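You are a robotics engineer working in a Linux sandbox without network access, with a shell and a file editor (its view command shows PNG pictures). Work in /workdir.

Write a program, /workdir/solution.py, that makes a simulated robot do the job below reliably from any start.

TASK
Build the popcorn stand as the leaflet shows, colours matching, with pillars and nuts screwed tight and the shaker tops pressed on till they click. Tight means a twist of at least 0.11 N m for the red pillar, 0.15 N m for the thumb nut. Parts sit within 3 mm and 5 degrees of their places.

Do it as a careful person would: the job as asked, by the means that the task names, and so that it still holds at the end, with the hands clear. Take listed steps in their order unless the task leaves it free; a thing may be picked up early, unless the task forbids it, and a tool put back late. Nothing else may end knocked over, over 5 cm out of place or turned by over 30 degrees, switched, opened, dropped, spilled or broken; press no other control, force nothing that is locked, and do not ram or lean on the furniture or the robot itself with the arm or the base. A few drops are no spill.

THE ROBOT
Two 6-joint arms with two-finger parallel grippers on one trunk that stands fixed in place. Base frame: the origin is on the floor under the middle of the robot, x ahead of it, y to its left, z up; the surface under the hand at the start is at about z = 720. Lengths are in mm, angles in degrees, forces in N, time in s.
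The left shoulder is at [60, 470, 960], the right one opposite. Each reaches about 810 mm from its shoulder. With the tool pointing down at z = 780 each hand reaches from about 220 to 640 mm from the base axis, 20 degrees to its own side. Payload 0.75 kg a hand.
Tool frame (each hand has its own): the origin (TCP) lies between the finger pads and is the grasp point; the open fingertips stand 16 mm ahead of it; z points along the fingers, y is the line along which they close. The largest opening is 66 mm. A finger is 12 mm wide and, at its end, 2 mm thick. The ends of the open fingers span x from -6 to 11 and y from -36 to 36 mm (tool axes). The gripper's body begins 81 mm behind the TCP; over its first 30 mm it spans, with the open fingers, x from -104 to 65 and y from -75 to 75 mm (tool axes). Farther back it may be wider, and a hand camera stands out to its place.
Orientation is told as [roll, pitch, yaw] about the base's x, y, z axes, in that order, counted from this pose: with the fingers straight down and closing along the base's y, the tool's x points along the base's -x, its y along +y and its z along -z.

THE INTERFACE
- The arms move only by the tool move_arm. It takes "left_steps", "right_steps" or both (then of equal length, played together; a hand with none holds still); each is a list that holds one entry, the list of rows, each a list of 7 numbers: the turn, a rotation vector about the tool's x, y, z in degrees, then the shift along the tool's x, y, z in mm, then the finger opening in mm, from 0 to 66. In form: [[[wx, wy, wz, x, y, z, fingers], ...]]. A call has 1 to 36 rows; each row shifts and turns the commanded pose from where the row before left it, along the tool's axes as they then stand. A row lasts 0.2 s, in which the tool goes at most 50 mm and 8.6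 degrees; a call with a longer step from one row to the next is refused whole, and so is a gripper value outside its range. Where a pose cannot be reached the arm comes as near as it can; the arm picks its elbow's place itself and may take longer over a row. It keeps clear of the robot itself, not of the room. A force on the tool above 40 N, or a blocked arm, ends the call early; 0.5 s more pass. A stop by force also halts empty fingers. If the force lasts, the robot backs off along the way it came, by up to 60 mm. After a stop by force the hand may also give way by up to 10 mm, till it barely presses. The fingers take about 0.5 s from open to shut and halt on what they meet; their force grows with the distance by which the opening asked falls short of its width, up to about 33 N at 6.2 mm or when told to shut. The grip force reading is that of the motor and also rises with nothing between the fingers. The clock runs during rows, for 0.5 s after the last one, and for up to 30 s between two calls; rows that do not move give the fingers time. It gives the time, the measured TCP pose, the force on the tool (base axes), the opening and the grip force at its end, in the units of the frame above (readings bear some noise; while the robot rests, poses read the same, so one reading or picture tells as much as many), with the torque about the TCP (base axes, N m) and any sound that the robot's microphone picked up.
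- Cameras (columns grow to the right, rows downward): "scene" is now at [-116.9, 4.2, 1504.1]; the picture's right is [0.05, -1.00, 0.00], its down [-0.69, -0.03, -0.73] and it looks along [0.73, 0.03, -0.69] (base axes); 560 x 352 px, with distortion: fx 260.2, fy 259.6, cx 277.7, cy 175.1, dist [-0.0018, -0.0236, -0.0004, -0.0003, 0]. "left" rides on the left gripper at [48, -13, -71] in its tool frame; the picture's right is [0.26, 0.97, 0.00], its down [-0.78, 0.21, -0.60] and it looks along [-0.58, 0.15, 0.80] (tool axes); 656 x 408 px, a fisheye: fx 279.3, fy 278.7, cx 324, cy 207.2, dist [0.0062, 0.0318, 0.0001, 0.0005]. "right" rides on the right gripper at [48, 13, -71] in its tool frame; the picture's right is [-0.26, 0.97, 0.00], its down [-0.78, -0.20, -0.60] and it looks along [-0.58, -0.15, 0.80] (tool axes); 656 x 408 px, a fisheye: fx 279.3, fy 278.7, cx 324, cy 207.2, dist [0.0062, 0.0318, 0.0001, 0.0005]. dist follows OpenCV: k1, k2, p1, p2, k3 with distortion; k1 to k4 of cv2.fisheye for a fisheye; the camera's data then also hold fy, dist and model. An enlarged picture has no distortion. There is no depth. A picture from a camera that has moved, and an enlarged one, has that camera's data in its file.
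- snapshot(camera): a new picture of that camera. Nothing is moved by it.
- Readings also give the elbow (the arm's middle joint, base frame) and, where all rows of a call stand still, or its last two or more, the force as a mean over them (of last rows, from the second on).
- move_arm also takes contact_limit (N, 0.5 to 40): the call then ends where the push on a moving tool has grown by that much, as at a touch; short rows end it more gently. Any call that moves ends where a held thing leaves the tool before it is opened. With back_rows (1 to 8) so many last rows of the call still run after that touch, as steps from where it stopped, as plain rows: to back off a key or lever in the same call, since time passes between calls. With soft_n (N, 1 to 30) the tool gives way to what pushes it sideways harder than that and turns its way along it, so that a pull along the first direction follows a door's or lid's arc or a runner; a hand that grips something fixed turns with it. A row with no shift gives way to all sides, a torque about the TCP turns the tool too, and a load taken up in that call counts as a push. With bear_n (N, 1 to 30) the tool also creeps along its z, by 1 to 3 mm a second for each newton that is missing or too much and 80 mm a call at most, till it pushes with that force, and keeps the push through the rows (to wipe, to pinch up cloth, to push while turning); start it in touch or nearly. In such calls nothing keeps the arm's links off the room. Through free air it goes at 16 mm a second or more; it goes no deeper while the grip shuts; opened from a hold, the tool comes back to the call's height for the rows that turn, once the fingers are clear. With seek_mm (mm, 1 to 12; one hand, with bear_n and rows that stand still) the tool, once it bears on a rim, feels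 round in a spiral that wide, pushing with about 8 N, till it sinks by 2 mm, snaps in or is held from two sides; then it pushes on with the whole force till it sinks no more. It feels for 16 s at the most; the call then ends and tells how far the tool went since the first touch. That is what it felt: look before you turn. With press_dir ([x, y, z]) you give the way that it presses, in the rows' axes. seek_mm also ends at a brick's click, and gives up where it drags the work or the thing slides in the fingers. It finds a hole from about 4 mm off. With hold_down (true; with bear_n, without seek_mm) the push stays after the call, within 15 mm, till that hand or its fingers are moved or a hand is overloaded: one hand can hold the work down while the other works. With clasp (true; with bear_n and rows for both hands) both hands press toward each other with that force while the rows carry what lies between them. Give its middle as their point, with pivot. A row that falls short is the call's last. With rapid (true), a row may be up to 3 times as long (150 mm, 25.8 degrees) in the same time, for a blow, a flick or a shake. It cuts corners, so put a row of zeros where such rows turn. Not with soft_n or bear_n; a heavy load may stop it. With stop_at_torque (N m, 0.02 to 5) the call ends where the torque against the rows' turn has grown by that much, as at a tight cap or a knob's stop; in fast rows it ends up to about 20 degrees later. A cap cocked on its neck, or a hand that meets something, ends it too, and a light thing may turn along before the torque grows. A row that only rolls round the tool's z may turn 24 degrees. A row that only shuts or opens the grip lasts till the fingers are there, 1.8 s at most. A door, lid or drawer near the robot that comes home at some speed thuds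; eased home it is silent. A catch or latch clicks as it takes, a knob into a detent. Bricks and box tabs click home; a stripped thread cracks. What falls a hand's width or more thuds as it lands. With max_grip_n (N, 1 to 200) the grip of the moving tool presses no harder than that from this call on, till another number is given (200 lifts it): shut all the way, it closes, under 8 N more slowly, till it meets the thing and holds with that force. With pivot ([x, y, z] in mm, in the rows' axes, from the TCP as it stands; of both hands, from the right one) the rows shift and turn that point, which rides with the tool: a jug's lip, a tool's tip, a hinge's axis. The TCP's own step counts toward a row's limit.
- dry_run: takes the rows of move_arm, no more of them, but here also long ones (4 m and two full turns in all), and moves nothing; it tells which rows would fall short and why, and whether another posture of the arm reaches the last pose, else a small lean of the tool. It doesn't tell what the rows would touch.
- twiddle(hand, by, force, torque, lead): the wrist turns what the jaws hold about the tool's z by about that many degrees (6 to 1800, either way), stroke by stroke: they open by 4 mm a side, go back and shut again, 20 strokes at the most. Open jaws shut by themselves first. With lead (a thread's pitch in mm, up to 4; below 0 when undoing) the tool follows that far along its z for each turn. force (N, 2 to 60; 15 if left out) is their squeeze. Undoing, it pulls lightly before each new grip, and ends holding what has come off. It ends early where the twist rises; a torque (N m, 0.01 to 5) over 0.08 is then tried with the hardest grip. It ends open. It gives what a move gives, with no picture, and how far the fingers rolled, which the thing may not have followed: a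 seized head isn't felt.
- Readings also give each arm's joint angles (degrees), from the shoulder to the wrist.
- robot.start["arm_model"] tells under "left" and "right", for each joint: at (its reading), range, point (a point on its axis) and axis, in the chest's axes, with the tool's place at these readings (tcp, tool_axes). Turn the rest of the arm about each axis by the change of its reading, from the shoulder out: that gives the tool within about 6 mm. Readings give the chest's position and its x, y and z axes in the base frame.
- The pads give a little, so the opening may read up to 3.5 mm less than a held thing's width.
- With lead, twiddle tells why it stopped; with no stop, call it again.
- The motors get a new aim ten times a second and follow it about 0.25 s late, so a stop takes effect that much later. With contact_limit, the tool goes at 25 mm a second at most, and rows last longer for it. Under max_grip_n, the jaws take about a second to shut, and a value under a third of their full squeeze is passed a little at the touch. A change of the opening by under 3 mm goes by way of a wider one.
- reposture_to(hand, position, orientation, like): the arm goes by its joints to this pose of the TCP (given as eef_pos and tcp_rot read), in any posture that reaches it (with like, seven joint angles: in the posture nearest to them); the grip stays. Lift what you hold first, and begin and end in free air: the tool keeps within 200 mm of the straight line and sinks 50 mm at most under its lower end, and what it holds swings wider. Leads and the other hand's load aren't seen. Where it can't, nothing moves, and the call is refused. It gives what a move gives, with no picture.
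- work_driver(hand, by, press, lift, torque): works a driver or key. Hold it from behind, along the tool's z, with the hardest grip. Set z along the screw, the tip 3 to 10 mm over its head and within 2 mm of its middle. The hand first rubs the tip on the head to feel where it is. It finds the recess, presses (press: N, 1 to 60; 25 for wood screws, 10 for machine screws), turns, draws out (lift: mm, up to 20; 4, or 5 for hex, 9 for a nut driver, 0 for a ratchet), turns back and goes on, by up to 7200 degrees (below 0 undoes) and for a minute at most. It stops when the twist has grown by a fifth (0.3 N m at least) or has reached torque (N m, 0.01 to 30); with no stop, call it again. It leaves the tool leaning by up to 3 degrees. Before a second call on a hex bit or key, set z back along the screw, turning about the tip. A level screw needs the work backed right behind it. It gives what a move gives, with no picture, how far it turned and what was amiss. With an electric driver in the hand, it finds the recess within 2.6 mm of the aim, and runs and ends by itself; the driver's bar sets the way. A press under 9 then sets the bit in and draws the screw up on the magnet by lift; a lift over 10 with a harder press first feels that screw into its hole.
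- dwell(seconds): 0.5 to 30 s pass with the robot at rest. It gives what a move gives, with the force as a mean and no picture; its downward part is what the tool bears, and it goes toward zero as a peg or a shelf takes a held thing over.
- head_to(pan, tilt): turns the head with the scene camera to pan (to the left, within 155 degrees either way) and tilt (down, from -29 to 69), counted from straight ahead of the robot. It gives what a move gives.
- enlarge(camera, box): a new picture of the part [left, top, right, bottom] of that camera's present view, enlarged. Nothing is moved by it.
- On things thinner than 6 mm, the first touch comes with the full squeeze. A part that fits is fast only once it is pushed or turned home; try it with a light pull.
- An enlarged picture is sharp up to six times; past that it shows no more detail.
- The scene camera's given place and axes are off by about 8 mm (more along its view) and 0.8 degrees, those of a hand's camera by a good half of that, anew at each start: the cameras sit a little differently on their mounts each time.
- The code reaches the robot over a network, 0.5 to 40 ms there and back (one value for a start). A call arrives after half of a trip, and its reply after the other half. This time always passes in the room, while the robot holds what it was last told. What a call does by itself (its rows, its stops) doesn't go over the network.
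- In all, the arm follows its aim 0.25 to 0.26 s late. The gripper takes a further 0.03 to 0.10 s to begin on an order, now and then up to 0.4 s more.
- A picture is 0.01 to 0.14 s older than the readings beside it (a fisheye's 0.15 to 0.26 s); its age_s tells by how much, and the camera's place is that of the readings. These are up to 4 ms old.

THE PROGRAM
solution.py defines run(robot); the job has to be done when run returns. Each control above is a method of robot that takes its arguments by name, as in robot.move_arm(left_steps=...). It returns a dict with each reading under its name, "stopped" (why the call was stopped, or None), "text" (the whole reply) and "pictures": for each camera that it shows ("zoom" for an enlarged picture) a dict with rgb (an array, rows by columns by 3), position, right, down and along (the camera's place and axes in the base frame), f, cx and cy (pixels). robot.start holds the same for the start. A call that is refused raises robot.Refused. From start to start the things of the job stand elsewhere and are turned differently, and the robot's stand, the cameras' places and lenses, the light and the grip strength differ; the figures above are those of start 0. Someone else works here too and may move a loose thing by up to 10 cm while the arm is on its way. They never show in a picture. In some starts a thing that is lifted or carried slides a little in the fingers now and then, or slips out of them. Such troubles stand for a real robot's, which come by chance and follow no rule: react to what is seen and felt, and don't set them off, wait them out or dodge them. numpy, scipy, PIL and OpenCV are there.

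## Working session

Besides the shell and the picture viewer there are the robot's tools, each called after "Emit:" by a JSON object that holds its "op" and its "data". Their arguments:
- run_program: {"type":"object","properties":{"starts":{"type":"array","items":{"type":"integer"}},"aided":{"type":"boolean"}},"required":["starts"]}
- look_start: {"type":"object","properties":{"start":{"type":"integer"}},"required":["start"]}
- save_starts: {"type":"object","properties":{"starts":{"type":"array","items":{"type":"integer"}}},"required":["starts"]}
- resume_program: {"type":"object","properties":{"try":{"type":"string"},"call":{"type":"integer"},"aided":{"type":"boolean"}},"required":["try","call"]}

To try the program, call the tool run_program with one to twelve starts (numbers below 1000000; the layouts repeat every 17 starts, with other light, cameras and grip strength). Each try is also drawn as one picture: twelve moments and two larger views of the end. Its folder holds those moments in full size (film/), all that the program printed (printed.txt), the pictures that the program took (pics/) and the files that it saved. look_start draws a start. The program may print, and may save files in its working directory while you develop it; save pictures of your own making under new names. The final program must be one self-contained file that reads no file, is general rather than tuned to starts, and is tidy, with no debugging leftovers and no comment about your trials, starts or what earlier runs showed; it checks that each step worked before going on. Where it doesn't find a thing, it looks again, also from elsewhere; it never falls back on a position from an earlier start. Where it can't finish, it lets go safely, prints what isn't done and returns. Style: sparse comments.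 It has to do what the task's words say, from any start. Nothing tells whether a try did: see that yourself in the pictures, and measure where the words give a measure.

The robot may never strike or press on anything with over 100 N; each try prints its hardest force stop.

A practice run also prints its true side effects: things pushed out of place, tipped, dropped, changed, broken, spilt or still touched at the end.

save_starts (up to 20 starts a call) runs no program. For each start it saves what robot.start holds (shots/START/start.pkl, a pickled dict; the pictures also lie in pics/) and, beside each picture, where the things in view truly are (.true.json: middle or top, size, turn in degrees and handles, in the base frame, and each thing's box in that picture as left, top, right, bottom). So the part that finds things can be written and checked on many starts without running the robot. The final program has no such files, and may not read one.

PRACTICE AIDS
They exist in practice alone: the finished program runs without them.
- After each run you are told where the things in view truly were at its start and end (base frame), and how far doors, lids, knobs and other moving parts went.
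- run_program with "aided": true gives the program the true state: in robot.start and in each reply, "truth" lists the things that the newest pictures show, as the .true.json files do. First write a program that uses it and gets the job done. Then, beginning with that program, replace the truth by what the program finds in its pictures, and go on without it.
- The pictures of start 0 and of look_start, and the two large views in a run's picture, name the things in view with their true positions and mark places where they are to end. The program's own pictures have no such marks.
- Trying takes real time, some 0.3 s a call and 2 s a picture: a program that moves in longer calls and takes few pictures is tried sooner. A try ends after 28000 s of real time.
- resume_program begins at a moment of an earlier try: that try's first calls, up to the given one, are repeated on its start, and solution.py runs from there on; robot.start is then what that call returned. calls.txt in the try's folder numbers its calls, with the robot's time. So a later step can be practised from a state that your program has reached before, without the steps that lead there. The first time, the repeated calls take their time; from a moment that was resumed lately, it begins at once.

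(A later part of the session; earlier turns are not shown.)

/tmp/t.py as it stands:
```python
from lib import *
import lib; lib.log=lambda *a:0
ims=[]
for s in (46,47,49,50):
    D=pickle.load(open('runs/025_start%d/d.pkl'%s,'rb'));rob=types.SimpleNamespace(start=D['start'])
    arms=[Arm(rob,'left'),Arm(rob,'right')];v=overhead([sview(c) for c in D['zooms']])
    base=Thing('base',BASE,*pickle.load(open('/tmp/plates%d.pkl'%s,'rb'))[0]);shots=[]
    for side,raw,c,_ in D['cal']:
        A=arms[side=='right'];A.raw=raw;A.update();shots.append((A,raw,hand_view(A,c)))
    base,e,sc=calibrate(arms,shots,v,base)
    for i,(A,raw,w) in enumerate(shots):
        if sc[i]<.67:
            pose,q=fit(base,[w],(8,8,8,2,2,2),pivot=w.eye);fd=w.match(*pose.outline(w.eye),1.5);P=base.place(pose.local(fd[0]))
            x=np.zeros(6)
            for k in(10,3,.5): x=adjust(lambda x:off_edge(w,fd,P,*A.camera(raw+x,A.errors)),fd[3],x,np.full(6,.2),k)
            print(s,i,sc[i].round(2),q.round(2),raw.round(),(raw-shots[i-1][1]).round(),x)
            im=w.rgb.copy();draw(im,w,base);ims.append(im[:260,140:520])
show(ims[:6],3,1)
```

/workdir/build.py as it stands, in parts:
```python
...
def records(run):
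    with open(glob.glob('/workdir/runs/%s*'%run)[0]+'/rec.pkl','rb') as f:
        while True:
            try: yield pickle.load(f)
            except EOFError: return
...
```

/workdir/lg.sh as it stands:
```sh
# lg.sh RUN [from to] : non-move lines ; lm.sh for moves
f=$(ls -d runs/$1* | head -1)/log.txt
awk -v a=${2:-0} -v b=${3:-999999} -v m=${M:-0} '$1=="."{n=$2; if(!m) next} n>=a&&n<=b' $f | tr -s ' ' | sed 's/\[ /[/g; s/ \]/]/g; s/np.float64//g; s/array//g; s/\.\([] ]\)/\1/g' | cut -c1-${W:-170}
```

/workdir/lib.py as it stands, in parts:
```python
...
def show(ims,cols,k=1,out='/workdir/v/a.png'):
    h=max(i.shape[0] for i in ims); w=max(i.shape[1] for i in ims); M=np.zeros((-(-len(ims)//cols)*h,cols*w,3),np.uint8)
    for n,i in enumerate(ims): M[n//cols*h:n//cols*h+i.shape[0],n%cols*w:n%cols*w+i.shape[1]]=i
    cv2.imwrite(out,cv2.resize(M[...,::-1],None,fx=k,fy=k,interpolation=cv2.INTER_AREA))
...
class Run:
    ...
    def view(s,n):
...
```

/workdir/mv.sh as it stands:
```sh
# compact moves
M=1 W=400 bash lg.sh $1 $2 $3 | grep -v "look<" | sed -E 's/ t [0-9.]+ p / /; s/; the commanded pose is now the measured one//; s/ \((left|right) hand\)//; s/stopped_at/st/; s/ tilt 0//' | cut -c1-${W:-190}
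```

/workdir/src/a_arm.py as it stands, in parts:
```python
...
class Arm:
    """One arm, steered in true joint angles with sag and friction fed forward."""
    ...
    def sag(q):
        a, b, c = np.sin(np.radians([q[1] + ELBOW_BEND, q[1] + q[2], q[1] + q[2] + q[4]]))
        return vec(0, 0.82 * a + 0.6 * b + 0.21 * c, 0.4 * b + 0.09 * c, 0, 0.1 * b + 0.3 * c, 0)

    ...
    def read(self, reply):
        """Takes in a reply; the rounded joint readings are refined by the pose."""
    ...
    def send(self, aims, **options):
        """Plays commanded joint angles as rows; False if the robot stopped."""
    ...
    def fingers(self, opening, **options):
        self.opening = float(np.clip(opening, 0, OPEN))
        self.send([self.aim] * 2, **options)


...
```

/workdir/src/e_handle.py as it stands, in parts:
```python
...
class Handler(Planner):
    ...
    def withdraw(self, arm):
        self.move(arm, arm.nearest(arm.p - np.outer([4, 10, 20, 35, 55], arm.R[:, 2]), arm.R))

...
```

View /workdir/runs/043_start1067/film.png

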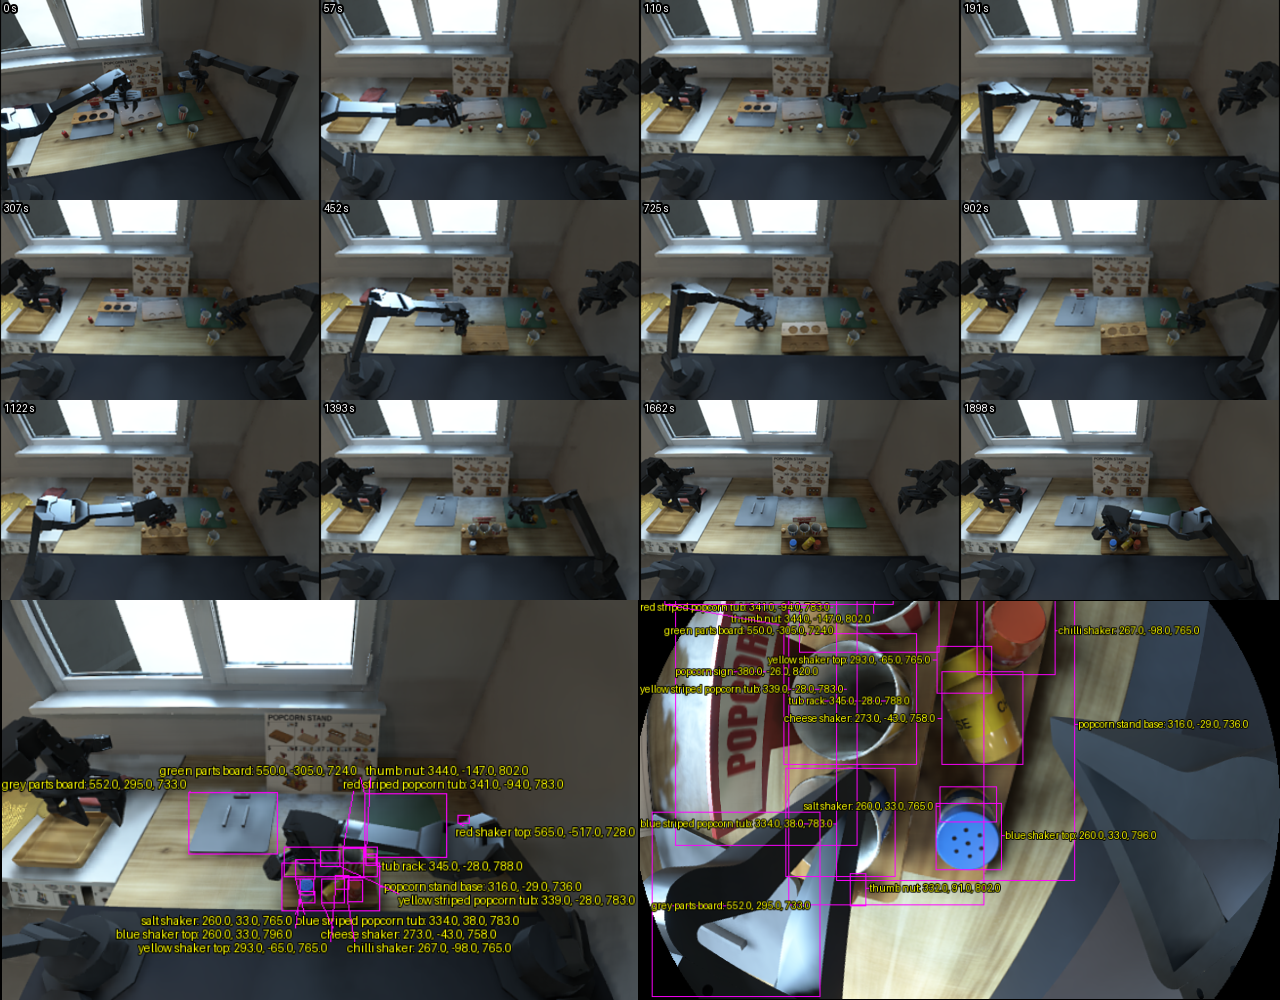

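```bash
cd /workdir && export OMP_NUM_THREADS=1 && python - <<'E'
from lib import *
R=Run('043_start1067')
ims=[R.view(n).rgb for n in (1330,1333,1350,1353)]
show(ims,2)
E
grep -n "^13[34][0-9]\b\|^ *13[34][0-9]" runs/043_start1067/calls.txt | cut -c1-250 | tail -18
```

```text
1332:1332 1606.6 s move_arm
1333:1333 1606.6 s snapshot
1334:1334 1607.9 s move_arm
1335:1335 1608.7 s move_arm
1336:1336 1609.4 s move_arm
1337:1337 1610.1 s move_arm
1338:1338 1610.8 s move_arm
1339:1339 1611.7 s move_arm
1340:1340 1612.4 s move_arm
1341:1341 1613.1 s move_arm
1342:1342 1613.8 s move_arm
1343:1343 1614.5 s move_arm
1344:1344 1615.2 s move_arm
1345:1345 1616.0 s move_arm
1346:1346 1616.7 s move_arm
1347:1347 1617.8 s move_arm
1348:1348 1619.5 s move_arm
1349:1349 1620.2 s move_arm
```

View /workdir/v/a.png

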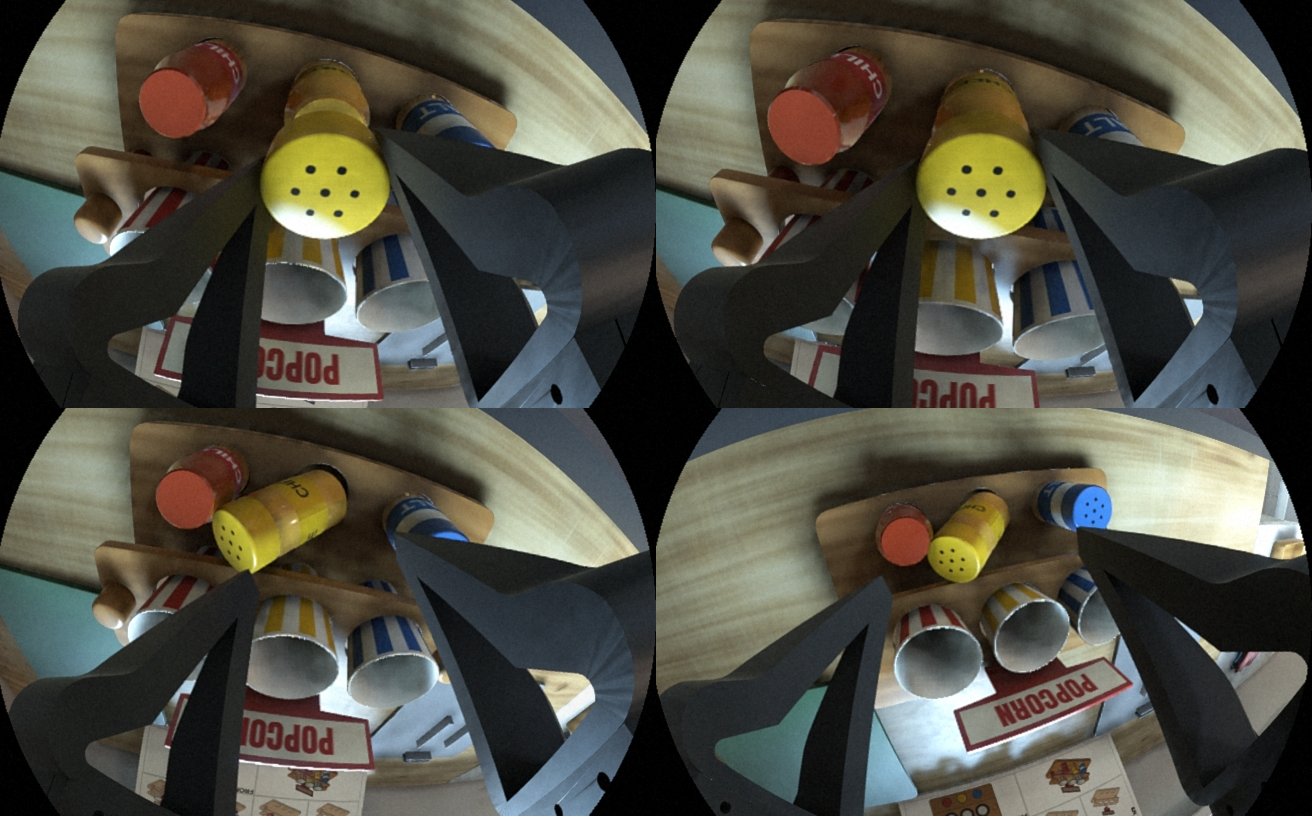

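```bash
cd /workdir && for s in 1057 1065 1061 1060 1058 1062 1069 1070 1067; do echo == $s; grep -i "stopped\|heard\|out of reach" runs/043_start$s/log.txt | grep -v "torque\|'snap'" | tr -s ' ' | cut -c1-260; done
```

```text
== 1057
 . 556 l fingers<grip 2 t 728.9 p [361.8 419.9 738.8] z [-0. 0.2] q6 -31 F [ 1.3 -0.3 5.8] T [0.06 0.1 0.13] w 22.3 28.6 stopped in row 1 (left hand): the force on the tool passed its limit at 40 N (the readings are from after the stop); the commanded pose is 
 . 929 l fingers<grip 2 t 1215.1 p [328.1 432.3 737.3] z [-34.8 -0. ] q6 -4 F [5.9 0.3 2.5] T [-0.12 0.03 0.17] w 65.5 0.0 stopped in row 1 (left hand): the force on the tool passed its limit at 40 N (the readings are from after the stop); the commanded pose i
 . 956 l fingers<grip 2 t 1244.7 p [328.1 431.2 737.2] z [-35.7 -0. ] q6 -4 F [ 2.9 -1.1 0.6] T [-0.01 0.23 0.01] w 58.9 28.4 stopped in row 1 (left hand): the force on the tool passed its limit at 40 N (the readings are from after the stop); the commanded pos
== 1065
 . 357 l fingers<grip 2 t 481.4 p [362.6 374.2 738.4] z [26.8 1.9] q6 16 F [0.5 2.2 0.8] T [ 0.01 0.06 -0.08] w 36.9 0.3 stopped in row 1 (left hand): the force on the tool passed its limit at 40 N (the readings are from after the stop); the commanded pose is 
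== 1061
 . 1077 r lift<take 9 t 1335.8 p [ 565.3 -501.3 799.4] z [0.3 0. ] q6 -95 F [ 5. -0.2 -0.1] T [ 0.01 0.17 -0.02] w 0.0 22.8 stopped in row 9 (right hand): the held thing left the tool; the commanded pose is now the measured one {'stopped in row 9 (right hand)'
SETBACK 1077 stopped in row 9 (right hand): the held thing left the tool; the commanded pose is now the measured one
== 1060
== 1058
== 1062
== 1069
== 1070
== 1067
```

```bash
cd /workdir && for s in 1057 1065 1061 1060 1058 1062 1069 1070 1067; do echo == $s; grep "on seat sign\|doubtful\|stroke \[" runs/043_start$s/log.txt | tr -s ' ' | sed 's/stroke.*T/T/' | tr '\n' ';' | cut -c1-600; echo; done
```

```text
== 1057
 T 2.3; T 2.4; T 2.4; T 2.4; on seat sign 0.73 [ 0.14 -0.21 -0.22] 0.0; on seat sign 0.81 [ 0.08 0.17 -0.22] 0.3; doubtful set();

== 1065
 T 2.1; T 1.8; T 1.9; T 2.5; on seat sign 0.83 [ 3.13 -0.68 -0.44] 5.6; on seat sign 0.82 [ 3.05 -0.91 -0.23] 5.5; on seat sign 0.86 [ 0.06 -0.65 -0.41] 0.2; on seat sign 0.74 [-0.03 -0.51 -0.32] 0.2; doubtful set();

== 1061
 T 2.5; T 1.9; T 2.5; T 2.5; on seat sign 0.87 [-2.86 -0.01 -0.51] 5.4; on seat sign 0.86 [-2.85 0.28 -0.51] 5.4; on seat sign 0.79 [ 0.12 0.16 -0.37] 0.2; on seat sign 0.88 [ 0.05 0.05 -0.19] 0.2; doubtful set();

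== 1060
 T 2.3; T 2.5; T 2.6; T 2.8; on seat sign 0.75 [ 0.17 -0.14 -0.56] 0.2; on seat sign 0.89 [-0.22 0.04 0.05] 0.4; doubtful set();

== 1058
 T 2.5; T 2.0; T 2.6; T 2.0; on seat sign 0.83 [ 0.18 -0.27 -0.56] 0.2; on seat sign 0.82 [-0.03 -0.49 0.07] 0.0; doubtful set();

== 1062
 T 2.6; T 2.4; T 2.4; T 2.3; on seat sign 0.78 [ 0.37 -0.48 -0.62] 0.5; on seat sign 0.85 [-0.03 0.01 -0.05] 0.1; doubtful set();

== 1069
 T 2.2; T 2.5; T 2.5; T 2.6; on seat sign 0.77 [ 0.14 -0.23 -0.52] 0.4; on seat sign 0.88 [-0.09 -0.36 -0.28] 0.4; doubtful set();

== 1070
 T 2.7; T 2.5; T 2.5; T 2.4; on seat sign 0.9 [ 0.28 -0.5 -0.45] 0.3; on seat sign 0.86 [ 3.05 -1.6 -3.49] 2.5; on seat sign 0.7 [ 0.36 -0.14 -0.32] 0.6; doubtful set();

== 1067
 T 2.3; T 1.9; T 2.5; T 2.1; on seat sign 0.78 [ 0.33 0.47 -0.59] 0.6;
```

```bash
cd /workdir && bash mv.sh 043_start1057 545 560; echo ....;  bash mv.sh 043_start1057 880 960 | grep -v "lower<"; echo ....; bash mv.sh 043_start1065 345 385
```

```text
 fit 547 grip left nut 0.92 d [0.2 0.1 -0.8] r [0.5 0.5 0] 
  548 l fingers<grip 2 [366.7 414 768.4] z [0.4 -0.1] q6 -31 F [0.8 0.2 1.1] T [0.04 0.23 0.06] w 45.8 0.1 
  549 l slide<grip 4 [361.3 415.2 739] z [-0.4 0.1] q6 -31 F [-5.2 2.2 10.9] T [0.34 0.31 -0.05] w 46.1 0.9 
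  550 l settle<grip 1 [361.6 415 738.9] z [-0.3 -0.1] q6 -31 F [-7.4 1.1 20.3] T [0.56 0.52 0.09] w 46.6 2.9 
  551 l settle<grip 1 [361.7 415.1 738.9] z [-0.2 -0.1] q6 -31 F [-11.4 1.9 21.7] T [0.52 0.3 0.12] w 46.6 2.4 
  552 l settle<grip 1 [361.8 415.1 738.8] z [-0.2 -0.1] q6 -31 F [-7.9 -0.2 21.9] T [0.58 0.59 0.29] w 46.6 2.5 
  553 l settle<grip 1 [361.8 415.1 738.7] z [-0.1 0.1] q6 -32 F [-10.8 0.4 22.5] T [0.53 0.61 0.31] w 46.6 2.8 
  554 l settle<grip 1 [361.9 415.1 738.6] z [-0.1 0.1] q6 -32 F [-9.1 0.6 25.5] T [0.68 0.78 0.16] w 46.8 2.1 
  555 l settle<grip 1 [361.8 415.1 738.7] z [-0 0.1] q6 -32 F [-8.2 -0.2 23.8] T [0.69 0.77 0.18] w 46.8 2.7 
  556 l fingers<grip 2 [361.8 419.9 738.8] z [-0 0.2] q6 -31 F [1.3 -0.3 5.8] T [0.06 0.1 0.13] w 22.3 28.6 stopped in row 1: the force on the tool passed its limit at 40 N (the readings are
  557 l lift<take 9 [368.5 417.7 793] z [1.7 -0] q6 -30 F [0 -0.3 -6.1] T [-0.06 -0.24 -0.01] w 22.3 29.3 
 fit 559 check_hold left nut 0.41 d [0.9 0.2 0.3] r [0.1 -0.4 0] 
 fit 559 check_hold left nut 0.95 d [1.7 1.1 -0.9] r [4.4 -12 0.2] 
....
  880 r let_go<regrip 1 [327.2 -144.6 815.3] z [-0.3 -0.1] q6 134 F [5.6 7 -2.3] T [0.04 -0.12 0.21] w 23.5 29.3 
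  881 r fingers<let_go 2 [327.4 -144.8 815.7] z [-0.3 -0.1] q6 134 F [4.3 6.1 -4] T [0 -0.12 0.06] w 35.6 0.0 
  882 r roll<regrip 12 [326.6 -146.1 816] z [-0.5 -0.4] q6 -134 F [2.5 4.7 -3.5] T [-0.13 0.06 0.02] w 35.6 0.0 
 fit 884 regrip right nut 0.80 d [0.2 1 -0.9] r [-0 0 -0] 
 fit 884 regrip right nut 0.79 d [0.1 1.1 -1.2] r [-0.1 0.1 -0] 
  885 r settle<regrip 1 [325.3 -147.2 813.2] z [-0.4 -0.2] q6 -135 F [4.5 6.1 -2.4] T [-0.18 0.04 0.03] w 35.6 0.1 
  886 r settle<regrip 1 [326.6 -146 814.4] z [-0.2 -0.1] q6 -135 F [0.3 0.7 -2.7] T [-0.15 0.06 -0.02] w 35.6 0.0 
  887 r settle<regrip 1 [326.6 -145.6 814.6] z [-0.2 0] q6 -135 F [1.1 0 -3.1] T [-0.06 0.01 0.05] w 35.6 0.1 
  888 r fingers<regrip 2 [326.8 -145.6 814.8] z [-0.1 -0] q6 -135 F [-0.2 -0.8 -0.1] T [0.24 0.08 -0.02] w 23.5 28.5 
  889 r roll<stroke 20 [326 -145.3 814.8] z [-0.2 -0] q6 -131 F [-2.5 -0.6 0.9] T [0.17 -0.05 -0.2] w 23.7 28.9 stopped in row 2: the torque grew by the amount asked {'stopped in row 2 (righ
  890 r let_go<regrip 1 [327.5 -144.9 814.8] z [0.1 0.1] q6 -132 F [1 0.6 -2.9] T [-0.22 0.24 -0.11] w 23.4 28.9 
  891 r fingers<let_go 2 [328.1 -144.4 815.2] z [0.3 0.3] q6 -132 F [1.3 2.7 -3.9] T [-0.18 0 0.08] w 35.4 0.1 
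  893 r roll<regrip 1 [328.5 -143.6 814.8] z [0.5 0.6] q6 -135 F [2.3 2.5 -1.2] T [0.04 -0.1 0.03] w 35.4 0.1 
 fit 896 regrip right nut 0.78 d [-1.5 -0.8 -1.2] r [-0.2 0.1 0] 
 fit 896 regrip right nut 0.80 d [-1.6 -0.7 -1.5] r [-0.2 0.1 0] 
  897 r settle<regrip 1 [327.1 -143.7 810.4] z [-0 0.5] q6 -135 F [-0.8 -1.8 2.6] T [-0.19 0.08 0.04] w 35.4 0.0 
  898 r fingers<regrip 2 [327.8 -144.4 809.5] z [0 0.3] q6 -135 F [-1.9 -3.7 4.2] T [-0.12 0.08 0] w 22.4 29.3 
  899 r roll<tighten 1 [327.7 -144.4 809.7] z [0.1 0.3] q6 -133 F [-3.1 -5.1 4.5] T [-0.01 -0.19 0.33] w 22.4 29.0 
  900 r roll<tighten 1 [327.7 -144.4 809.5] z [0.1 0.3] q6 -128 F [-1.9 -3.4 3.8] T [-0.01 -0.09 0.35] w 22.4 29.1 
  901 r roll<tighten 1 [327.7 -144.4 809.5] z [0.1 0.3] q6 -123 F [-0.4 -1.6 5] T [-0.06 0.03 0.37] w 22.4 29.3 
  902 r roll<tighten 1 [327.7 -144.4 809.5] z [0.1 0.3] q6 -118 F [-1.7 -3.6 4.3] T [0.03 -0.07 0.41] w 22.4 28.7 
 stroke [33 35 36 41] T 2.4
  903 r let_go<screw 1 [327.6 -144.4 809.6] z [0.1 0.3] q6 -118 F [-1.3 -3.1 -1.8] T [0.17 -0.12 0.31] w 22.4 29.2 
  904 r fingers<let_go 2 [328.3 -144.6 809.4] z [0.3 0.2] q6 -115 F [0.9 1.6 -0.6] T [-0.1 0.16 -0.03] w 36.4 0.1 
  905 r withdraw<screw 6 [327.6 -144 863.9] z [0.4 0.3] q6 -115 F [-0.1 -0.1 -4.9] T [0.12 -0.16 0.04] w 36.4 0.0 
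STEP 905 t 1189.2 real 1896 mount sign
  906 r travel<go 5 [299.5 -15.5 923.2] z [15.7 2.2] q6 -112 F [-3.7 -9.5 -1.3] T [0.18 0.02 0.02] w 65.9 0.1 
 fit 909 spot base 0.80 d [5 0.4 0.7] r [0 0.7 -2] 
 spot 909 base 0.80 [318.4 -23.6 730.7] tilt 1 
  910 r travel<park 27 [248.5 -430.6 1081.2] z [0.4 0] q6 13 F [4.1 0.8 2.7] T [0.01 -0.21 0.04] w 65.9 0.1 
  911 l travel<go 9 [336.3 449.6 880.6] z [-15.3 -12.1] q6 -37 F [0.9 -0.8 2.6] T [0.06 0.12 -0.03] w 65.7 0.0 
 fit 914 spot sign 0.82 d [-0.9 0.8 -5.4] r [-0.5 0.3 -0.4] 
 spot 914 sign 0.82 [324.7 431.7 722.1] tilt 1 
  915 l travel<go 8 [370.5 430.8 784.3] z [-37.1 -0.1] q6 -3 F [-6.2 0.5 3] T [-0.02 -0.23 -0.01] w 65.7 0.0 
 fit 917 grip sign 0.97 d [-1.4 -0.2 -2.9] r [0.2 -1.5 0.2] 
  918 l slide<grip 3 [344 432 755.8] z [-36.1 -0.3] q6 -3 F [0.6 1 3.8] T [0.06 0.17 -0.05] w 65.7 0.0 
 fit 920 grip sign 0.86 d [0.6 -0.1 1] r [0.6 -1.3 -0.2] 
  921 l fingers<grip 2 [343.1 431.8 755.4] z [-36.2 -0.3] q6 -3 F [1.7 0.1 2.3] T [0.07 0.23 -0.06] w 65.7 0.1 
  922 l slide<grip 4 [328.2 432 737] z [-35.2 0.4] q6 -3 F [8.9 -0.8 12.5] T [-0.13 0.34 0.11] w 65.7 0.2 
  923 l settle<grip 1 [328.2 432 737.1] z [-34.7 0.4] q6 -3 F [8.3 0 15.4] T [0.33 0.31 -0.18] w 65.7 0.0 
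  924 l settle<grip 1 [328.1 432 737.1] z [-34.7 0.4] q6 -3 F [7 1.3 18.3] T [0.32 0.31 -0.16] w 65.7 0.0 
  925 l settle<grip 1 [328.1 432 737.1] z [-34.7 0.3] q6 -3 F [3.9 2.5 20.2] T [0.37 0.06 -0.18] w 65.7 0.0 
  926 l settle<grip 1 [328.1 432 737.1] z [-34.7 0.3] q6 -3 F [6.2 1.9 22.9] T [0.4 0.3 -0.13] w 65.7 0.1 
  927 l settle<grip 1 [328.1 432 737.1] z [-34.7 0.3] q6 -3 F [6.5 1.7 25.5] T [0.42 0.3 -0.16] w 65.7 0.2 
  928 l settle<grip 1 [328.1 432 737.1] z [-34.7 0.3] q6 -3 F [1.2 2.8 27.5] T [0.49 -0.13 -0.39] w 65.7 0.1 
  929 l fingers<grip 2 [328.1 432.3 737.3] z [-34.8 -0] q6 -4 F [5.9 0.3 2.5] T [-0.12 0.03 0.17] w 65.5 0.0 stopped in row 1: the force on the tool passed its limit at 40 N (the readings ar
  930 l fingers<grip 2 [328.1 432.5 737.4] z [-34.8 0.1] q6 -4 F [2.3 -0.9 2.5] T [-0.14 0.23 0.18] w 65.9 0.0 
SETBACK 930 the fingers did not shut on the sign
STEP 930 t 1216.0 real 1926 mount sign
  932 l travel<park 13 [249.6 428.5 1080.1] z [0.2 0.1] q6 -13 F [4.9 -0.4 2] T [-0.1 -0.16 -0.02] w 65.9 0.1 
  934 r travel<go 14 [342.3 -49.2 923] z [-19.2 8.3] q6 68 F [-6.1 -8.1 -0.2] T [-0.15 0.04 0.08] w 65.9 0.0 
 fit 936 spot base 0.78 d [-0 -0.4 0.4] r [0 0.4 -0] 
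 spot 936 base 0.78 [318.3 -24.1 730.4] 
  937 r travel<park 15 [249.5 -429.4 1082.1] z [0.2 0] q6 13 F [5 2.4 3.3] T [0.13 -0.17 -0.01] w 65.9 0.1 
  938 l travel<go 9 [331.7 451.1 878.6] z [-14 -11.8] q6 -36 F [-0.2 -0.4 2.7] T [0.05 0.2 -0.09] w 65.9 0.1 
 fit 940 spot sign 0.94 d [1.1 0.7 -2.5] r [-0.3 -0.6 0.5] 
 spot 940 sign 0.94 [325 432.1 718.5] tilt 3 
  941 l travel<go 8 [366.2 433.2 788.5] z [-34.5 -0.1] q6 -4 F [-6.2 0.3 1.3] T [-0.04 -0.19 0.02] w 65.9 0.1 
 fit 943 grip sign 0.86 d [-0.5 -0.1 -3.1] r [0.1 0.3 0] 
  944 l slide<grip 3 [344.4 432.1 758.1] z [-35.1 -0.1] q6 -3 F [1.1 0.7 2.3] T [0.06 0.18 -0.04] w 65.9 0.0 
 fit 947 grip sign 0.89 d [-0.2 -0 -0.7] r [0.3 1 -0] 
  948 l fingers<grip 2 [343.6 431.7 757.2] z [-35 -0.1] q6 -3 F [1 0 2.2] T [0.02 0.07 -0.04] w 65.9 0.0 
  949 l slide<grip 4 [328.5 433.2 737.1] z [-35.6 0] q6 -3 F [6.1 1 16.3] T [0.01 0.26 0.07] w 65.9 0.1 
  950 l settle<grip 1 [328.5 433.3 737] z [-35.6 0.1] q6 -3 F [7.5 1.2 17.7] T [-0.36 0.34 0.26] w 65.9 0.1 
  951 l settle<grip 1 [328.5 433.3 736.9] z [-35.6 0.1] q6 -3 F [5.8 1.7 22.4] T [-0.47 0.4 0.39] w 65.9 0.1 
  952 l settle<grip 1 [328.5 433.3 736.9] z [-35.6 0.1] q6 -3 F [1.6 1.8 25.4] T [-0.51 -0.03 0.34] w 65.9 0.1 
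  953 l settle<grip 1 [328.6 433.3 736.9] z [-35.6 0.1] q6 -3 F [2.6 2.3 29.3] T [-0.58 0.27 0.43] w 65.9 0.0 
  954 l settle<grip 1 [328.6 433.3 736.8] z [-35.6 0.1] q6 -3 F [2.6 2.1 31] T [-0.55 0.2 0.4] w 65.9 0.0 
  955 l settle<grip 1 [328.6 433.3 736.8] z [-35.6 0.1] q6 -3 F [2.3 2.9 30.6] T [-0.57 0.11 0.34] w 65.9 0.1 
  956 l fingers<grip 2 [328.1 431.2 737.2] z [-35.7 -0] q6 -4 F [2.9 -1.1 0.6] T [-0.01 0.23 0.01] w 58.9 28.4 stopped in row 1: the force on the tool passed its limit at 40 N (the readings 
  957 l lift<take 9 [329.9 430 784] z [-35.3 0.1] q6 -4 F [5.7 0.2 -5.8] T [-0.05 -0.23 0.01] w 58.9 29.0 
 fit 959 check_hold sign 0.93 d [0.2 0.2 -1.2] r [0 2.1 -0.2] 
....
  345 l settle<grip 1 [348.2 368.1 762.4] z [26.2 0.7] q6 27 F [-2.5 1.7 3.1] T [-0.09 0.2 -0.04] w 65.7 0.1 
 fit 348 grip right pillar 0.63 d [-0.1 -0.2 -0.3] r [0 -0.5 0.3] 
  349 l fingers<grip 2 [349.3 369.3 762.9] z [26.4 1] q6 27 F [-2.5 3.1 2.7] T [0.01 0.07 -0.07] w 45.6 0.1 
  350 l slide<grip 4 [360.4 368.1 738.5] z [27 0.7] q6 13 F [-7.8 1.1 12.2] T [0.17 0.3 0.2] w 46.0 0.7 
  351 l settle<grip 1 [360.6 368 738.4] z [27.1 0.8] q6 14 F [-9.6 2.8 16.1] T [0.32 0.3 0.11] w 45.6 0.1 
  352 l settle<grip 1 [360.7 367.9 738.3] z [27.2 0.9] q6 14 F [-13.3 2.8 17.7] T [0.37 0.34 0.22] w 46.0 0.7 
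  353 l settle<grip 1 [360.7 367.8 738] z [26.9 0.9] q6 15 F [-15.2 3.6 19.4] T [0.61 -0.13 0.31] w 46.0 0.8 
  354 l settle<grip 1 [361.1 368 738.1] z [26.9 1] q6 15 F [-15.3 3 21.3] T [0.44 0.28 0.26] w 46.0 0.6 
  355 l settle<grip 1 [361.1 367.8 738.1] z [26.9 1.1] q6 15 F [-16.6 3.7 23.2] T [0.53 0.24 0.3] w 46.0 0.8 
  356 l settle<grip 1 [361.2 367.6 738.1] z [26.9 1] q6 15 F [-15.6 3.7 24.6] T [0.6 0.32 0.49] w 46.4 1.9 
  357 l fingers<grip 2 [362.6 374.2 738.4] z [26.8 1.9] q6 16 F [0.5 2.2 0.8] T [0.01 0.06 -0.08] w 36.9 0.3 stopped in row 1: the force on the tool passed its limit at 40 N (the readings ar
  358 l fingers<grip 2 [363 373.7 738.6] z [26.9 1.6] q6 15 F [-0.7 -1.9 -0.1] T [0.01 -0.21 0.08] w 46.0 0.1 
SETBACK 358 the fingers did not shut on the right pillar
  359 l let_go<recover 1 [366.5 372.7 739.4] z [27.2 1.2] q6 16 F [-1.9 1.5 -1.4] T [-0.05 0.12 -0.05] w 46.0 0.0 
  360 l fingers<let_go 2 [366.9 372.7 739.6] z [27.2 1.2] q6 16 F [0.4 0.2 -2.9] T [-0.02 0.2 -0.06] w 57.8 0.2 
  362 l withdraw<recover 6 [341.3 370.7 788.2] z [27.3 0.8] q6 40 F [4.9 -2.2 -4.1] T [0.12 -0.17 0.02] w 57.8 0.1 
STEP 362 t 487.1 real 764 mount right pillar
  364 l travel<park 30 [249 429.1 1080.3] z [0.7 0.1] q6 -12 F [1.1 -0.8 -2.9] T [0.01 -0.23 -0.02] w 57.8 0.0 
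  366 r travel<go 14 [334.8 -58.3 917.4] z [-16.5 12] q6 81 F [-7.1 -6.7 0] T [-0.07 -0.06 0.05] w 65.7 0.2 
 fit 369 spot base 0.76 d [0 -0.3 0.7] r [-0.6 0.2 -0.1] 
 spot 369 base 0.76 [319.7 -32.3 730.7] tilt 1 
  370 r travel<park 14 [252.1 -430.8 1083.1] z [0.5 0.2] q6 11 F [5.4 1.4 1.9] T [0.06 -0.24 -0.05] w 65.7 0.1 
  371 l travel<go 8 [378.1 396.7 858.6] z [-13.8 -12.9] q6 -30 F [-2.2 -0.3 1.9] T [0.06 0.24 -0.08] w 65.7 0.1 
 fit 373 spot right pillar 0.60 d [1.4 7.6 -0.9] r [0 -0.1 1.2] 
 spot 373 right pillar 0.60 [368.1 375.6 730.4] tilt 93 
 fit 373 spot left nut 0.97 d [0.3 0.8 -0.1] r [1.9 -1.8 -0] 
 spot 373 left nut 0.97 [475.8 418 738.6] tilt 3 
 shift right pillar ('left', (8.0), ([267., -142., 771]), 0)
  374 l travel<go 19 [318 365.6 786.8] z [38.5 10.5] q6 -155 F [-1.7 2.1 2.4] T [0.01 -0.06 0.1] w 65.7 0.0 
 fit 377 grip right pillar 0.73 d [5.6 0.6 -1.1] r [-0.1 1.5 0.5] 
 fit 377 spot left nut 0.73 d [5.9 0.9 2.9] r [3.5 -13.8 -0] 
 spot 377 left nut 0.73 [481.8 418.9 741.5] tilt 13 
  378 l slide<grip 3 [349.4 370.7 763] z [37.4 10.3] q6 -158 F [-3.4 2 0.6] T [0.09 -0.22 0.02] w 65.7 0.1 
  379 l settle<grip 1 [351.4 368.3 766.5] z [37.5 9.8] q6 -157 F [0.1 0.5 -6.8] T [0.02 -0.05 -0.01] w 65.7 0.0 
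 fit 382 grip right pillar 0.74 d [-1.6 -0.2 0.8] r [-0 0.4 -0.1] 
  383 l fingers<grip 2 [352.1 367.7 767.4] z [37.7 9.6] q6 -158 F [-0.2 -0.4 -5.1] T [0.1 -0.17 0.11] w 46.0 0.1 
  384 l slide<grip 4 [366.8 375 745.2] z [37 10.2] q6 -160 F [-8.9 2.1 12.9] T [-0.27 0.32 -0.09] w 45.6 0.1 
  385 l settle<grip 1 [367.6 373.9 744.8] z [37.4 10] q6 -161 F [-10.8 1.6 17.8] T [-0.32 0.38 -0.1] w 44.8 0.1 
```

```bash
cd /workdir && export OMP_NUM_THREADS=1 && cat > tbear.py <<'E'
from lib import *
import collections
rows=[]
for d in sorted(glob.glob('runs/04[23]_*')):
    prev=None
    for r in records(d[5:]):
        if r['kind']!='move': continue
        lag=r['aim']+Arm.sag(r['raw'])-r['bias']-r['raw']
        rows.append((d[-4:],r['n'],'<'.join(r['who']),r['side'][0],r['force'],lag,r['p'],r['bias']))
pickle.dump(rows,open('/tmp/rows.pkl','wb'))
by=collections.defaultdict(list)
for r in rows: by[r[2]].append(r)
for k,v in by.items():
    f=np.array([r[4][2] for r in v]); l=np.array([r[5][1] for r in v])
    print(k.ljust(24),len(v),np.percentile(f,[0,5,50,90,95,99,100]).round(1),np.percentile(l,[50,90,95,99,100]).round(2))
print()
for r in rows:
    if r[2] in('slide<grip',) and r[4][2]>6: print(r[0],r[1],r[3],r[4],r[5][:3],r[6].round(1))
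E
python tbear.py
```

```text
travel<park              381 [-5.3  1.1  2.6  3.5  3.8  4.3  5. ] [-0.35 -0.09 -0.01  0.12  0.23]
travel<go                2159 [-9.6 -3.8  1.2  3.2  3.5  4.   5.8] [ 0.68  1.1   1.26  2.04 13.83]
look<get_bearings        504 [-5.7 -4.1 -1.   1.5  2.2  3.3  4.2] [0.4  0.85 0.93 1.17 1.41]
look<look_at             851 [-5.5 -4.   0.   2.9  3.2  3.8  4.4] [0.6  0.93 1.02 1.25 1.6 ]
look<grip                1200 [-9.5 -3.7  2.4  3.6  3.9  5.   7.8] [0.67 0.88 0.95 1.2  1.49]
slide<grip               943 [-5.5  1.8  3.   4.   4.6  7.5 16.3] [0.75 1.01 1.1  1.39 3.23]
fingers<grip             945 [-5.1 -0.4  2.3  4.2  5.1  7.1 19.5] [0.6  0.76 0.82 0.95 1.36]
settle<grip              1143 [-7.8 -4.9  2.2  5.1 11.3 22.5 31. ] [0.62 0.84 0.91 1.38 2.42]
lift<take                428 [-11.3  -7.   -5.7  -4.7  -4.4  -3.6  -0.1] [-0.94 -0.58 -0.47 -0.25  0.59]
look<take                460 [-9.4 -7.1 -5.5 -4.6 -4.2 -3.3 -2.2] [-0.84 -0.59 -0.55 -0.39  0.58]
look<put                 155 [-4.  -0.7  2.3  3.4  3.7  3.9  4. ] [0.71 0.97 1.05 1.25 1.52]
slide<put                139 [ 0.9  2.   3.   3.9  4.4  6.7 11.2] [0.74 1.   1.07 1.29 1.35]
lower<put                508 [-5.4  1.7  6.5 15.2 18.2 22.6 28. ] [0.97 1.4  1.52 1.78 2.07]
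let_go<release           381 [-5.  -2.1  0.1  2.7  3.4  5.3  6.6] [0.   0.04 0.07 0.12 0.34]
fingers<let_go           1056 [-5.7 -3.7 -1.4  0.1  0.5  1.1  5. ] [0.01 0.05 0.07 0.15 0.55]
withdraw<release         381 [-7.1 -6.  -5.  -3.8 -2.9  2.8  4.2] [-0.9  -0.54 -0.34  1.04  3.14]
drag<place_base          101 [-7.7 -5.8  0.3  7.5  9.2 11.2 11.6] [-0.53  1.09  1.22  7.14 10.54]
look<aim                 666 [-7.  -0.8  2.4  3.2  3.5  3.8  5.1] [0.75 0.92 0.98 1.15 1.27]
slide<insert             303 [-7.2 -1.8  2.3  3.3  3.4  4.   4.8] [0.78 1.01 1.05 1.36 1.39]
settle<insert            1128 [-6.6 -4.6  0.9  2.7  3.   3.4  4.6] [0.61 0.82 0.87 1.02 1.4 ]
lower<insert             1825 [-3.6  0.6  3.  11.9 13.9 16.3 20.3] [0.88 1.3  1.47 1.78 2.1 ]
roll<stroke              587 [-1.7 -0.7  0.4  7.7 10.  12.9 15. ] [0.27 0.91 1.18 1.36 1.46]
let_go<regrip            587 [-6.6 -5.3 -1.7  0.2  0.5  1.3  2.6] [0.   0.02 0.03 0.06 0.15]
roll<regrip              587 [-4.5 -3.2 -1.6 -0.2  0.3  1.1  2.4] [0.07 0.21 0.26 0.44 0.62]
look<regrip              797 [-4.8 -3.1 -1.6 -0.3  0.1  1.1  2.2] [0.08 0.21 0.25 0.45 0.59]
settle<regrip            1463 [-5.7 -4.3 -0.7  2.7  3.1  5.3 12.1] [0.17 0.93 0.98 1.11 1.3 ]
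fingers<regrip           587 [-2.  -0.7  0.5  5.   5.8  8.  10. ] [0.14 0.81 0.83 0.88 0.95]
roll<tighten             763 [-1.4 -0.5  3.1  7.4  9.7 12.6 14.1] [0.63 0.77 0.84 0.95 1.02]
let_go<screw             79 [-4.5 -3.6 -0.8  1.   2.1  3.5  3.7] [-0.    0.02  0.02  0.03  0.03]
withdraw<screw           79 [-6.4 -5.8 -5.1 -4.5 -4.2 -4.1 -3.9] [-0.83 -0.61 -0.57 -0.43 -0.43]
lower<push_home          938 [-1.7  1.1  3.3 13.1 14.8 17.9 21.4] [0.94 1.35 1.53 1.72 1.9 ]
look<glances             208 [-6.5 -5.8 -4.8 -4.  -3.9 -2.1 -0.7] [-0.8  -0.61 -0.58 -0.48  1.03]
slide<straighten         14 [-0.4 -0.3  2.8  3.4  3.6  3.8  3.8] [0.94 1.13 1.19 1.28 1.3 ]
look<straighten          17 [-1.1 -0.8  2.7  3.3  3.6  3.8  3.8] [0.78 0.97 1.   1.08 1.1 ]
fingers<straighten       98 [-4.4 -2.8  0.   1.7  2.2  2.9  3.2] [0.4  0.7  0.72 0.96 0.99]
settle<straighten        52 [-4.1 -3.2  0.   2.   2.4  2.8  3.1] [0.53 0.79 0.9  1.09 1.21]
withdraw<straighten      14 [-5.5 -5.2 -3.2 -1.5 -1.1 -0.6 -0.5] [-0.34  0.99  1.1   1.19  1.21]
lift<recover             3 [-5.9 -5.8 -5.  -4.9 -4.9 -4.9 -4.9] [-0.7  -0.66 -0.65 -0.65 -0.65]
let_go<recover           9 [-4.8 -3.6 -0.9 -0.   0.3  0.5  0.6] [-0.    0.01  0.02  0.03  0.03]
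withdraw<recover         9 [-6.7 -6.6 -4.3 -2.5 -2.2 -2.  -2. ] [-1.12 -0.79 -0.76 -0.74 -0.74]

1037 925 r [-7.4  0.1 12.3] [-0.61  0.54 -0.52] [ 312.1 -467.3  759.6]
1038 273 l [-6.   4.8  8.6] [ 0.21  0.67 -0.45] [359.5 204.2 739.5]
1038 971 r [-5.  -1.9  7.4] [-0.15  1.1  -0.65] [ 788.8 -381.4  769.9]
1040 893 l [ 5.8 -1.5  7. ] [0.22 0.68 0.52] [325.8 413.8 735.1]
1042 1356 r [-4.4 -0.9  7.5] [ 0.13  0.22 -0.17] [ 295.2 -441.9  737.3]
1046 396 l [-4.8  3.8  7.5] [ 0.43  0.54 -0.14] [359.3 258.6 739.6]
1053 130 r [-4.9 -7.8  9.3] [ 0.    1.32 -0.81] [383.8 131.9 752.8]
1053 372 l [-8.1  1.6 14.3] [ 0.25  0.89 -0.68] [350.3 394.2 744.1]
1057 549 l [-5.2  2.2 10.9] [ 0.14  0.77 -0.42] [361.3 415.2 739. ]
1057 922 l [ 8.9 -0.8 12.5] [-0.32  0.87  0.98] [328.2 432.  737. ]
1057 949 l [ 6.1  1.  16.3] [-0.5   1.11  0.69] [328.5 433.2 737.1]
1060 882 l [ 4.5 -2.5  6.6] [-0.15  0.54  0.93] [327.6 277.8 735.3]
1065 350 l [-7.8  1.1 12.2] [ 0.27  0.77 -0.92] [360.4 368.1 738.5]
1065 384 l [-8.9  2.1 12.9] [ 0.08  0.98 -0.42] [366.8 375.  745.2]
1065 1041 r [-6.4 -1.4  6.3] [ 0.06  1.26 -0.92] [ 758.1 -310.9  812.8]
1065 1046 r [-7.2  1.6  7.4] [ 0.04  1.29 -1.01] [ 783.7 -301.3  798.1]
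```

```bash
cd /workdir && export OMP_NUM_THREADS=1 && python - <<'E'
from lib import *
np.set_printoptions(precision=3)
M={r['n']:r for r in records('043_start1067') if r['kind']=='move'}
for n in range(1337,1350):
    if n in M:
        r=M[n]; print(n,r['who'],r['raw'],r['aim']+Arm.sag(r['raw'])-r['bias']-r['raw'],r['bias'])
r=M[1346]
open('/tmp/t.py','w').write('''
def test(B):
    A=B.right; A.read(B.robot.start); A.aim=np.array(%r); A.bias=np.array(%r); A.adrift=False; A.opening=0.0
    def see(tag):
        r=B.robot.snapshot(camera='right')
        print(tag, A.p.round(1), A.width, A.force, [(t['name'][:8],t['centre'],t['tilt']) for t in r['truth'] if 'cheese' in t['name'] or 'yellow sh' in t['name']])
    see('before')
    A.fingers(48.3); see('open')
    B.withdraw(A); see('withdrawn')
    A.send([A.aim]); see('later')
    raise KeyboardInterrupt
'''%(r['aim'].tolist(),r['bias'].tolist()))
E
python build.py dev from=043_start1067:1310 test=/tmp/t.py
```

```text
1337 ['lower', 'insert'] [67.082 35.143 88.536 -4.197 52.714 34.529] [-0.26   0.702  0.476  0.31  -0.436 -0.149] [-0.018 -0.261  0.203 -0.04  -0.076 -0.001]
1338 ['lower', 'insert'] [67.062 35.378 88.589 -4.193 52.295 34.427] [-0.243  0.755  0.498  0.294 -0.409 -0.03 ] [-0.018 -0.261  0.203 -0.04  -0.076 -0.001]
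1339 ['lower', 'insert'] [66.944 35.502 88.705 -3.968 51.685 34.406] [-0.127  0.901  0.448  0.061 -0.084  0.203] [-0.018 -0.261  0.203 -0.04  -0.076 -0.001]
1340 ['lower', 'insert'] [66.935 35.503 88.704 -3.949 51.687 34.446] [ 0.18   1.153  0.507 -0.224 -0.286  0.173] [-0.018 -0.261  0.203 -0.04  -0.076 -0.001]
1341 ['lower', 'insert'] [66.949 35.498 88.722 -3.961 51.631 34.457] [ 0.164  1.413  0.544 -0.213 -0.227  0.162] [-0.018 -0.261  0.203 -0.04  -0.076 -0.001]
1342 ['lower', 'insert'] [66.988 35.516 88.712 -4.104 51.611 34.621] [ 0.123  1.649  0.606 -0.069 -0.21  -0.003] [-0.018 -0.261  0.203 -0.04  -0.076 -0.001]
1343 ['lower', 'insert'] [66.964 35.51  88.726 -4.078 51.498 34.552] [-0.156  1.901  0.638  0.164 -0.107 -0.133] [-0.018 -0.261  0.203 -0.04  -0.076 -0.001]
1344 ['lower', 'push_home'] [66.983 35.523 88.779 -4.22  51.265 34.708] [-0.172  1.184  0.448 -0.004 -0.431 -0.032] [-0.018 -0.261  0.203 -0.04  -0.076 -0.001]
1345 ['lower', 'push_home'] [66.989 35.492 88.875 -4.316 51.058 34.743] [-0.182  1.654  0.444  0.351 -0.26  -0.266] [-0.018 -0.261  0.203 -0.04  -0.076 -0.001]
1346 ['let_go', 'release'] [66.992 35.492 88.807 -4.282 51.184 34.433] [-0.003  0.001  0.068 -0.034 -0.126  0.045] [-0.018 -0.261  0.203 -0.04  -0.076 -0.001]
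1347 ['fingers', 'let_go'] [66.996 35.489 88.793 -4.303 51.183 34.391] [-0.007  0.004  0.082 -0.013 -0.125  0.087] [-0.018 -0.261  0.203 -0.04  -0.076 -0.001]
1348 ['withdraw', 'release'] [67.269 29.735 87.114 -4.104 58.379 34.248] [ 0.12  -0.846 -0.243  0.128  0.322 -0.091] [-0.018 -0.261  0.203 -0.04  -0.076 -0.001]
1349 ['look', 'glances'] [67.265 29.684 87.091 -4.106 58.411 34.244] [ 0.135 -0.763 -0.275  0.131  0.23  -0.09 ] [-0.028 -0.293  0.257 -0.04  -0.014  0.003]
resume at call 1310
2267 lines
```

Emit:
{"op": "resume_program", "data": {"try": "043_start1067", "call": 1346, "aided": true}}

```text
start 1067: the program ran to its end; ended at 1620 s after 7 calls; force stops 0; side effects: none; picture: runs/044_start1067/film.png
truly, at the start (base frame, mm): popcorn stand base middle [553.0, -9.0, 736.0], turned -82.0 degrees; tub rack middle [558.0, 295.0, 749.0], turned -90.0 degrees; popcorn sign middle [658.0, 295.0, 775.0], turned -90.0 degrees; blue striped popcorn tub middle [702.0, -508.0, 763.0], turned -126.0 degrees; salt shaker middle [381.0, -122.0, 753.0], turned -134.0 degrees; yellow striped popcorn tub middle [308.0, -301.0, 763.0], turned 26.0 degrees; cheese shaker middle [744.0, -361.0, 739.0], turned -90.0 degrees; red striped popcorn tub middle [449.0, -287.0, 772.0], turned 158.0 degrees; chilli shaker middle [760.0, -283.0, 753.0], turned -120.0 degrees; red pillar middle [446.0, 449.0, 751.0], turned 72.0 degrees; thumb nut middle [375.0, 111.0, 730.0], turned 37.0 degrees; red pillar middle [385.0, 58.0, 751.0], turned 136.0 degrees; thumb nut middle [401.0, -14.0, 730.0], turned 149.0 degrees; blue shaker top middle [545.0, -307.0, 737.0], turned 121.0 degrees; yellow shaker top middle [457.0, -495.0, 728.0], turned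 -179.0 degrees; red shaker top middle [565.0, -517.0, 728.0], turned -51.0 degrees
truly, at the end (base frame, mm): popcorn stand base middle [316.0, -29.0, 736.0], turned -87.0 degrees; tub rack middle [345.0, -28.0, 788.0], turned -87.0 degrees; popcorn sign middle [380.0, -26.0, 820.0], turned -87.0 degrees; blue striped popcorn tub middle [334.0, 38.0, 783.0], turned -62.0 degrees; salt shaker middle [260.0, 33.0, 765.0], turned -81.0 degrees; yellow striped popcorn tub middle [338.0, -28.0, 783.0], turned -143.0 degrees; cheese shaker middle [263.0, -31.0, 765.0], turned -60.0 degrees; red striped popcorn tub middle [341.0, -94.0, 783.0], turned -170.0 degrees; chilli shaker middle [267.0, -97.0, 765.0], turned -110.0 degrees; red pillar middle [332.0, 91.0, 771.0], turned 104.0 degrees; thumb nut middle [332.0, 91.0, 802.0], turned 51.0 degrees; red pillar middle [344.0, -147.0, 771.0], turned -58.0 degrees; thumb nut middle [344.0, -147.0, 802.0], turned -145.0 degrees; blue shaker top middle [260.0, 33.0, 796.0], turned 173.0 degrees; yellow shaker top middle [263.0, -31.0, 796.0], turned -134.0 degrees; red shaker top middle [565.0, -517.0, 728.0], turned -51.0 degrees
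before [261.3 -30.6 805.1] 36.0 [-3.1 -4.   2.9] [('cheese s', [264.0, -31.0, 765.0], 1), ('yellow s', [264.0, -31.0, 796.0], 0)]
open [261.4 -30.5 805.2] 47.9 [-1.3 -2.9 -0.9] [('cheese s', [263.0, -31.0, 765.0], 0), ('yellow s', [263.0, -31.0, 796.0], 0)]
withdrawn [259.1 -31.2 859.9] 47.9 [ 0.2  0.3 -4.7] [('cheese s', [263.0, -31.0, 765.0], 0), ('yellow s', [263.0, -31.0, 796.0], 0)]
later [259.2 -31.1 860.3] 47.9 [ 1.   1.1 -5. ] [('cheese s', [263.0, -31.0, 765.0], 0), ('yellow s', [263.0, -31.0, 796.0], 0)]
t 1620.3 []
```

```bash
cd /workdir && export OMP_NUM_THREADS=1 && sed -i "s/^    see('before')//; s/; see('open')//" /tmp/t.py && python build.py dev from=043_start1067:1310 test=/tmp/t.py
```

```text
resume at call 1310
2267 lines
```

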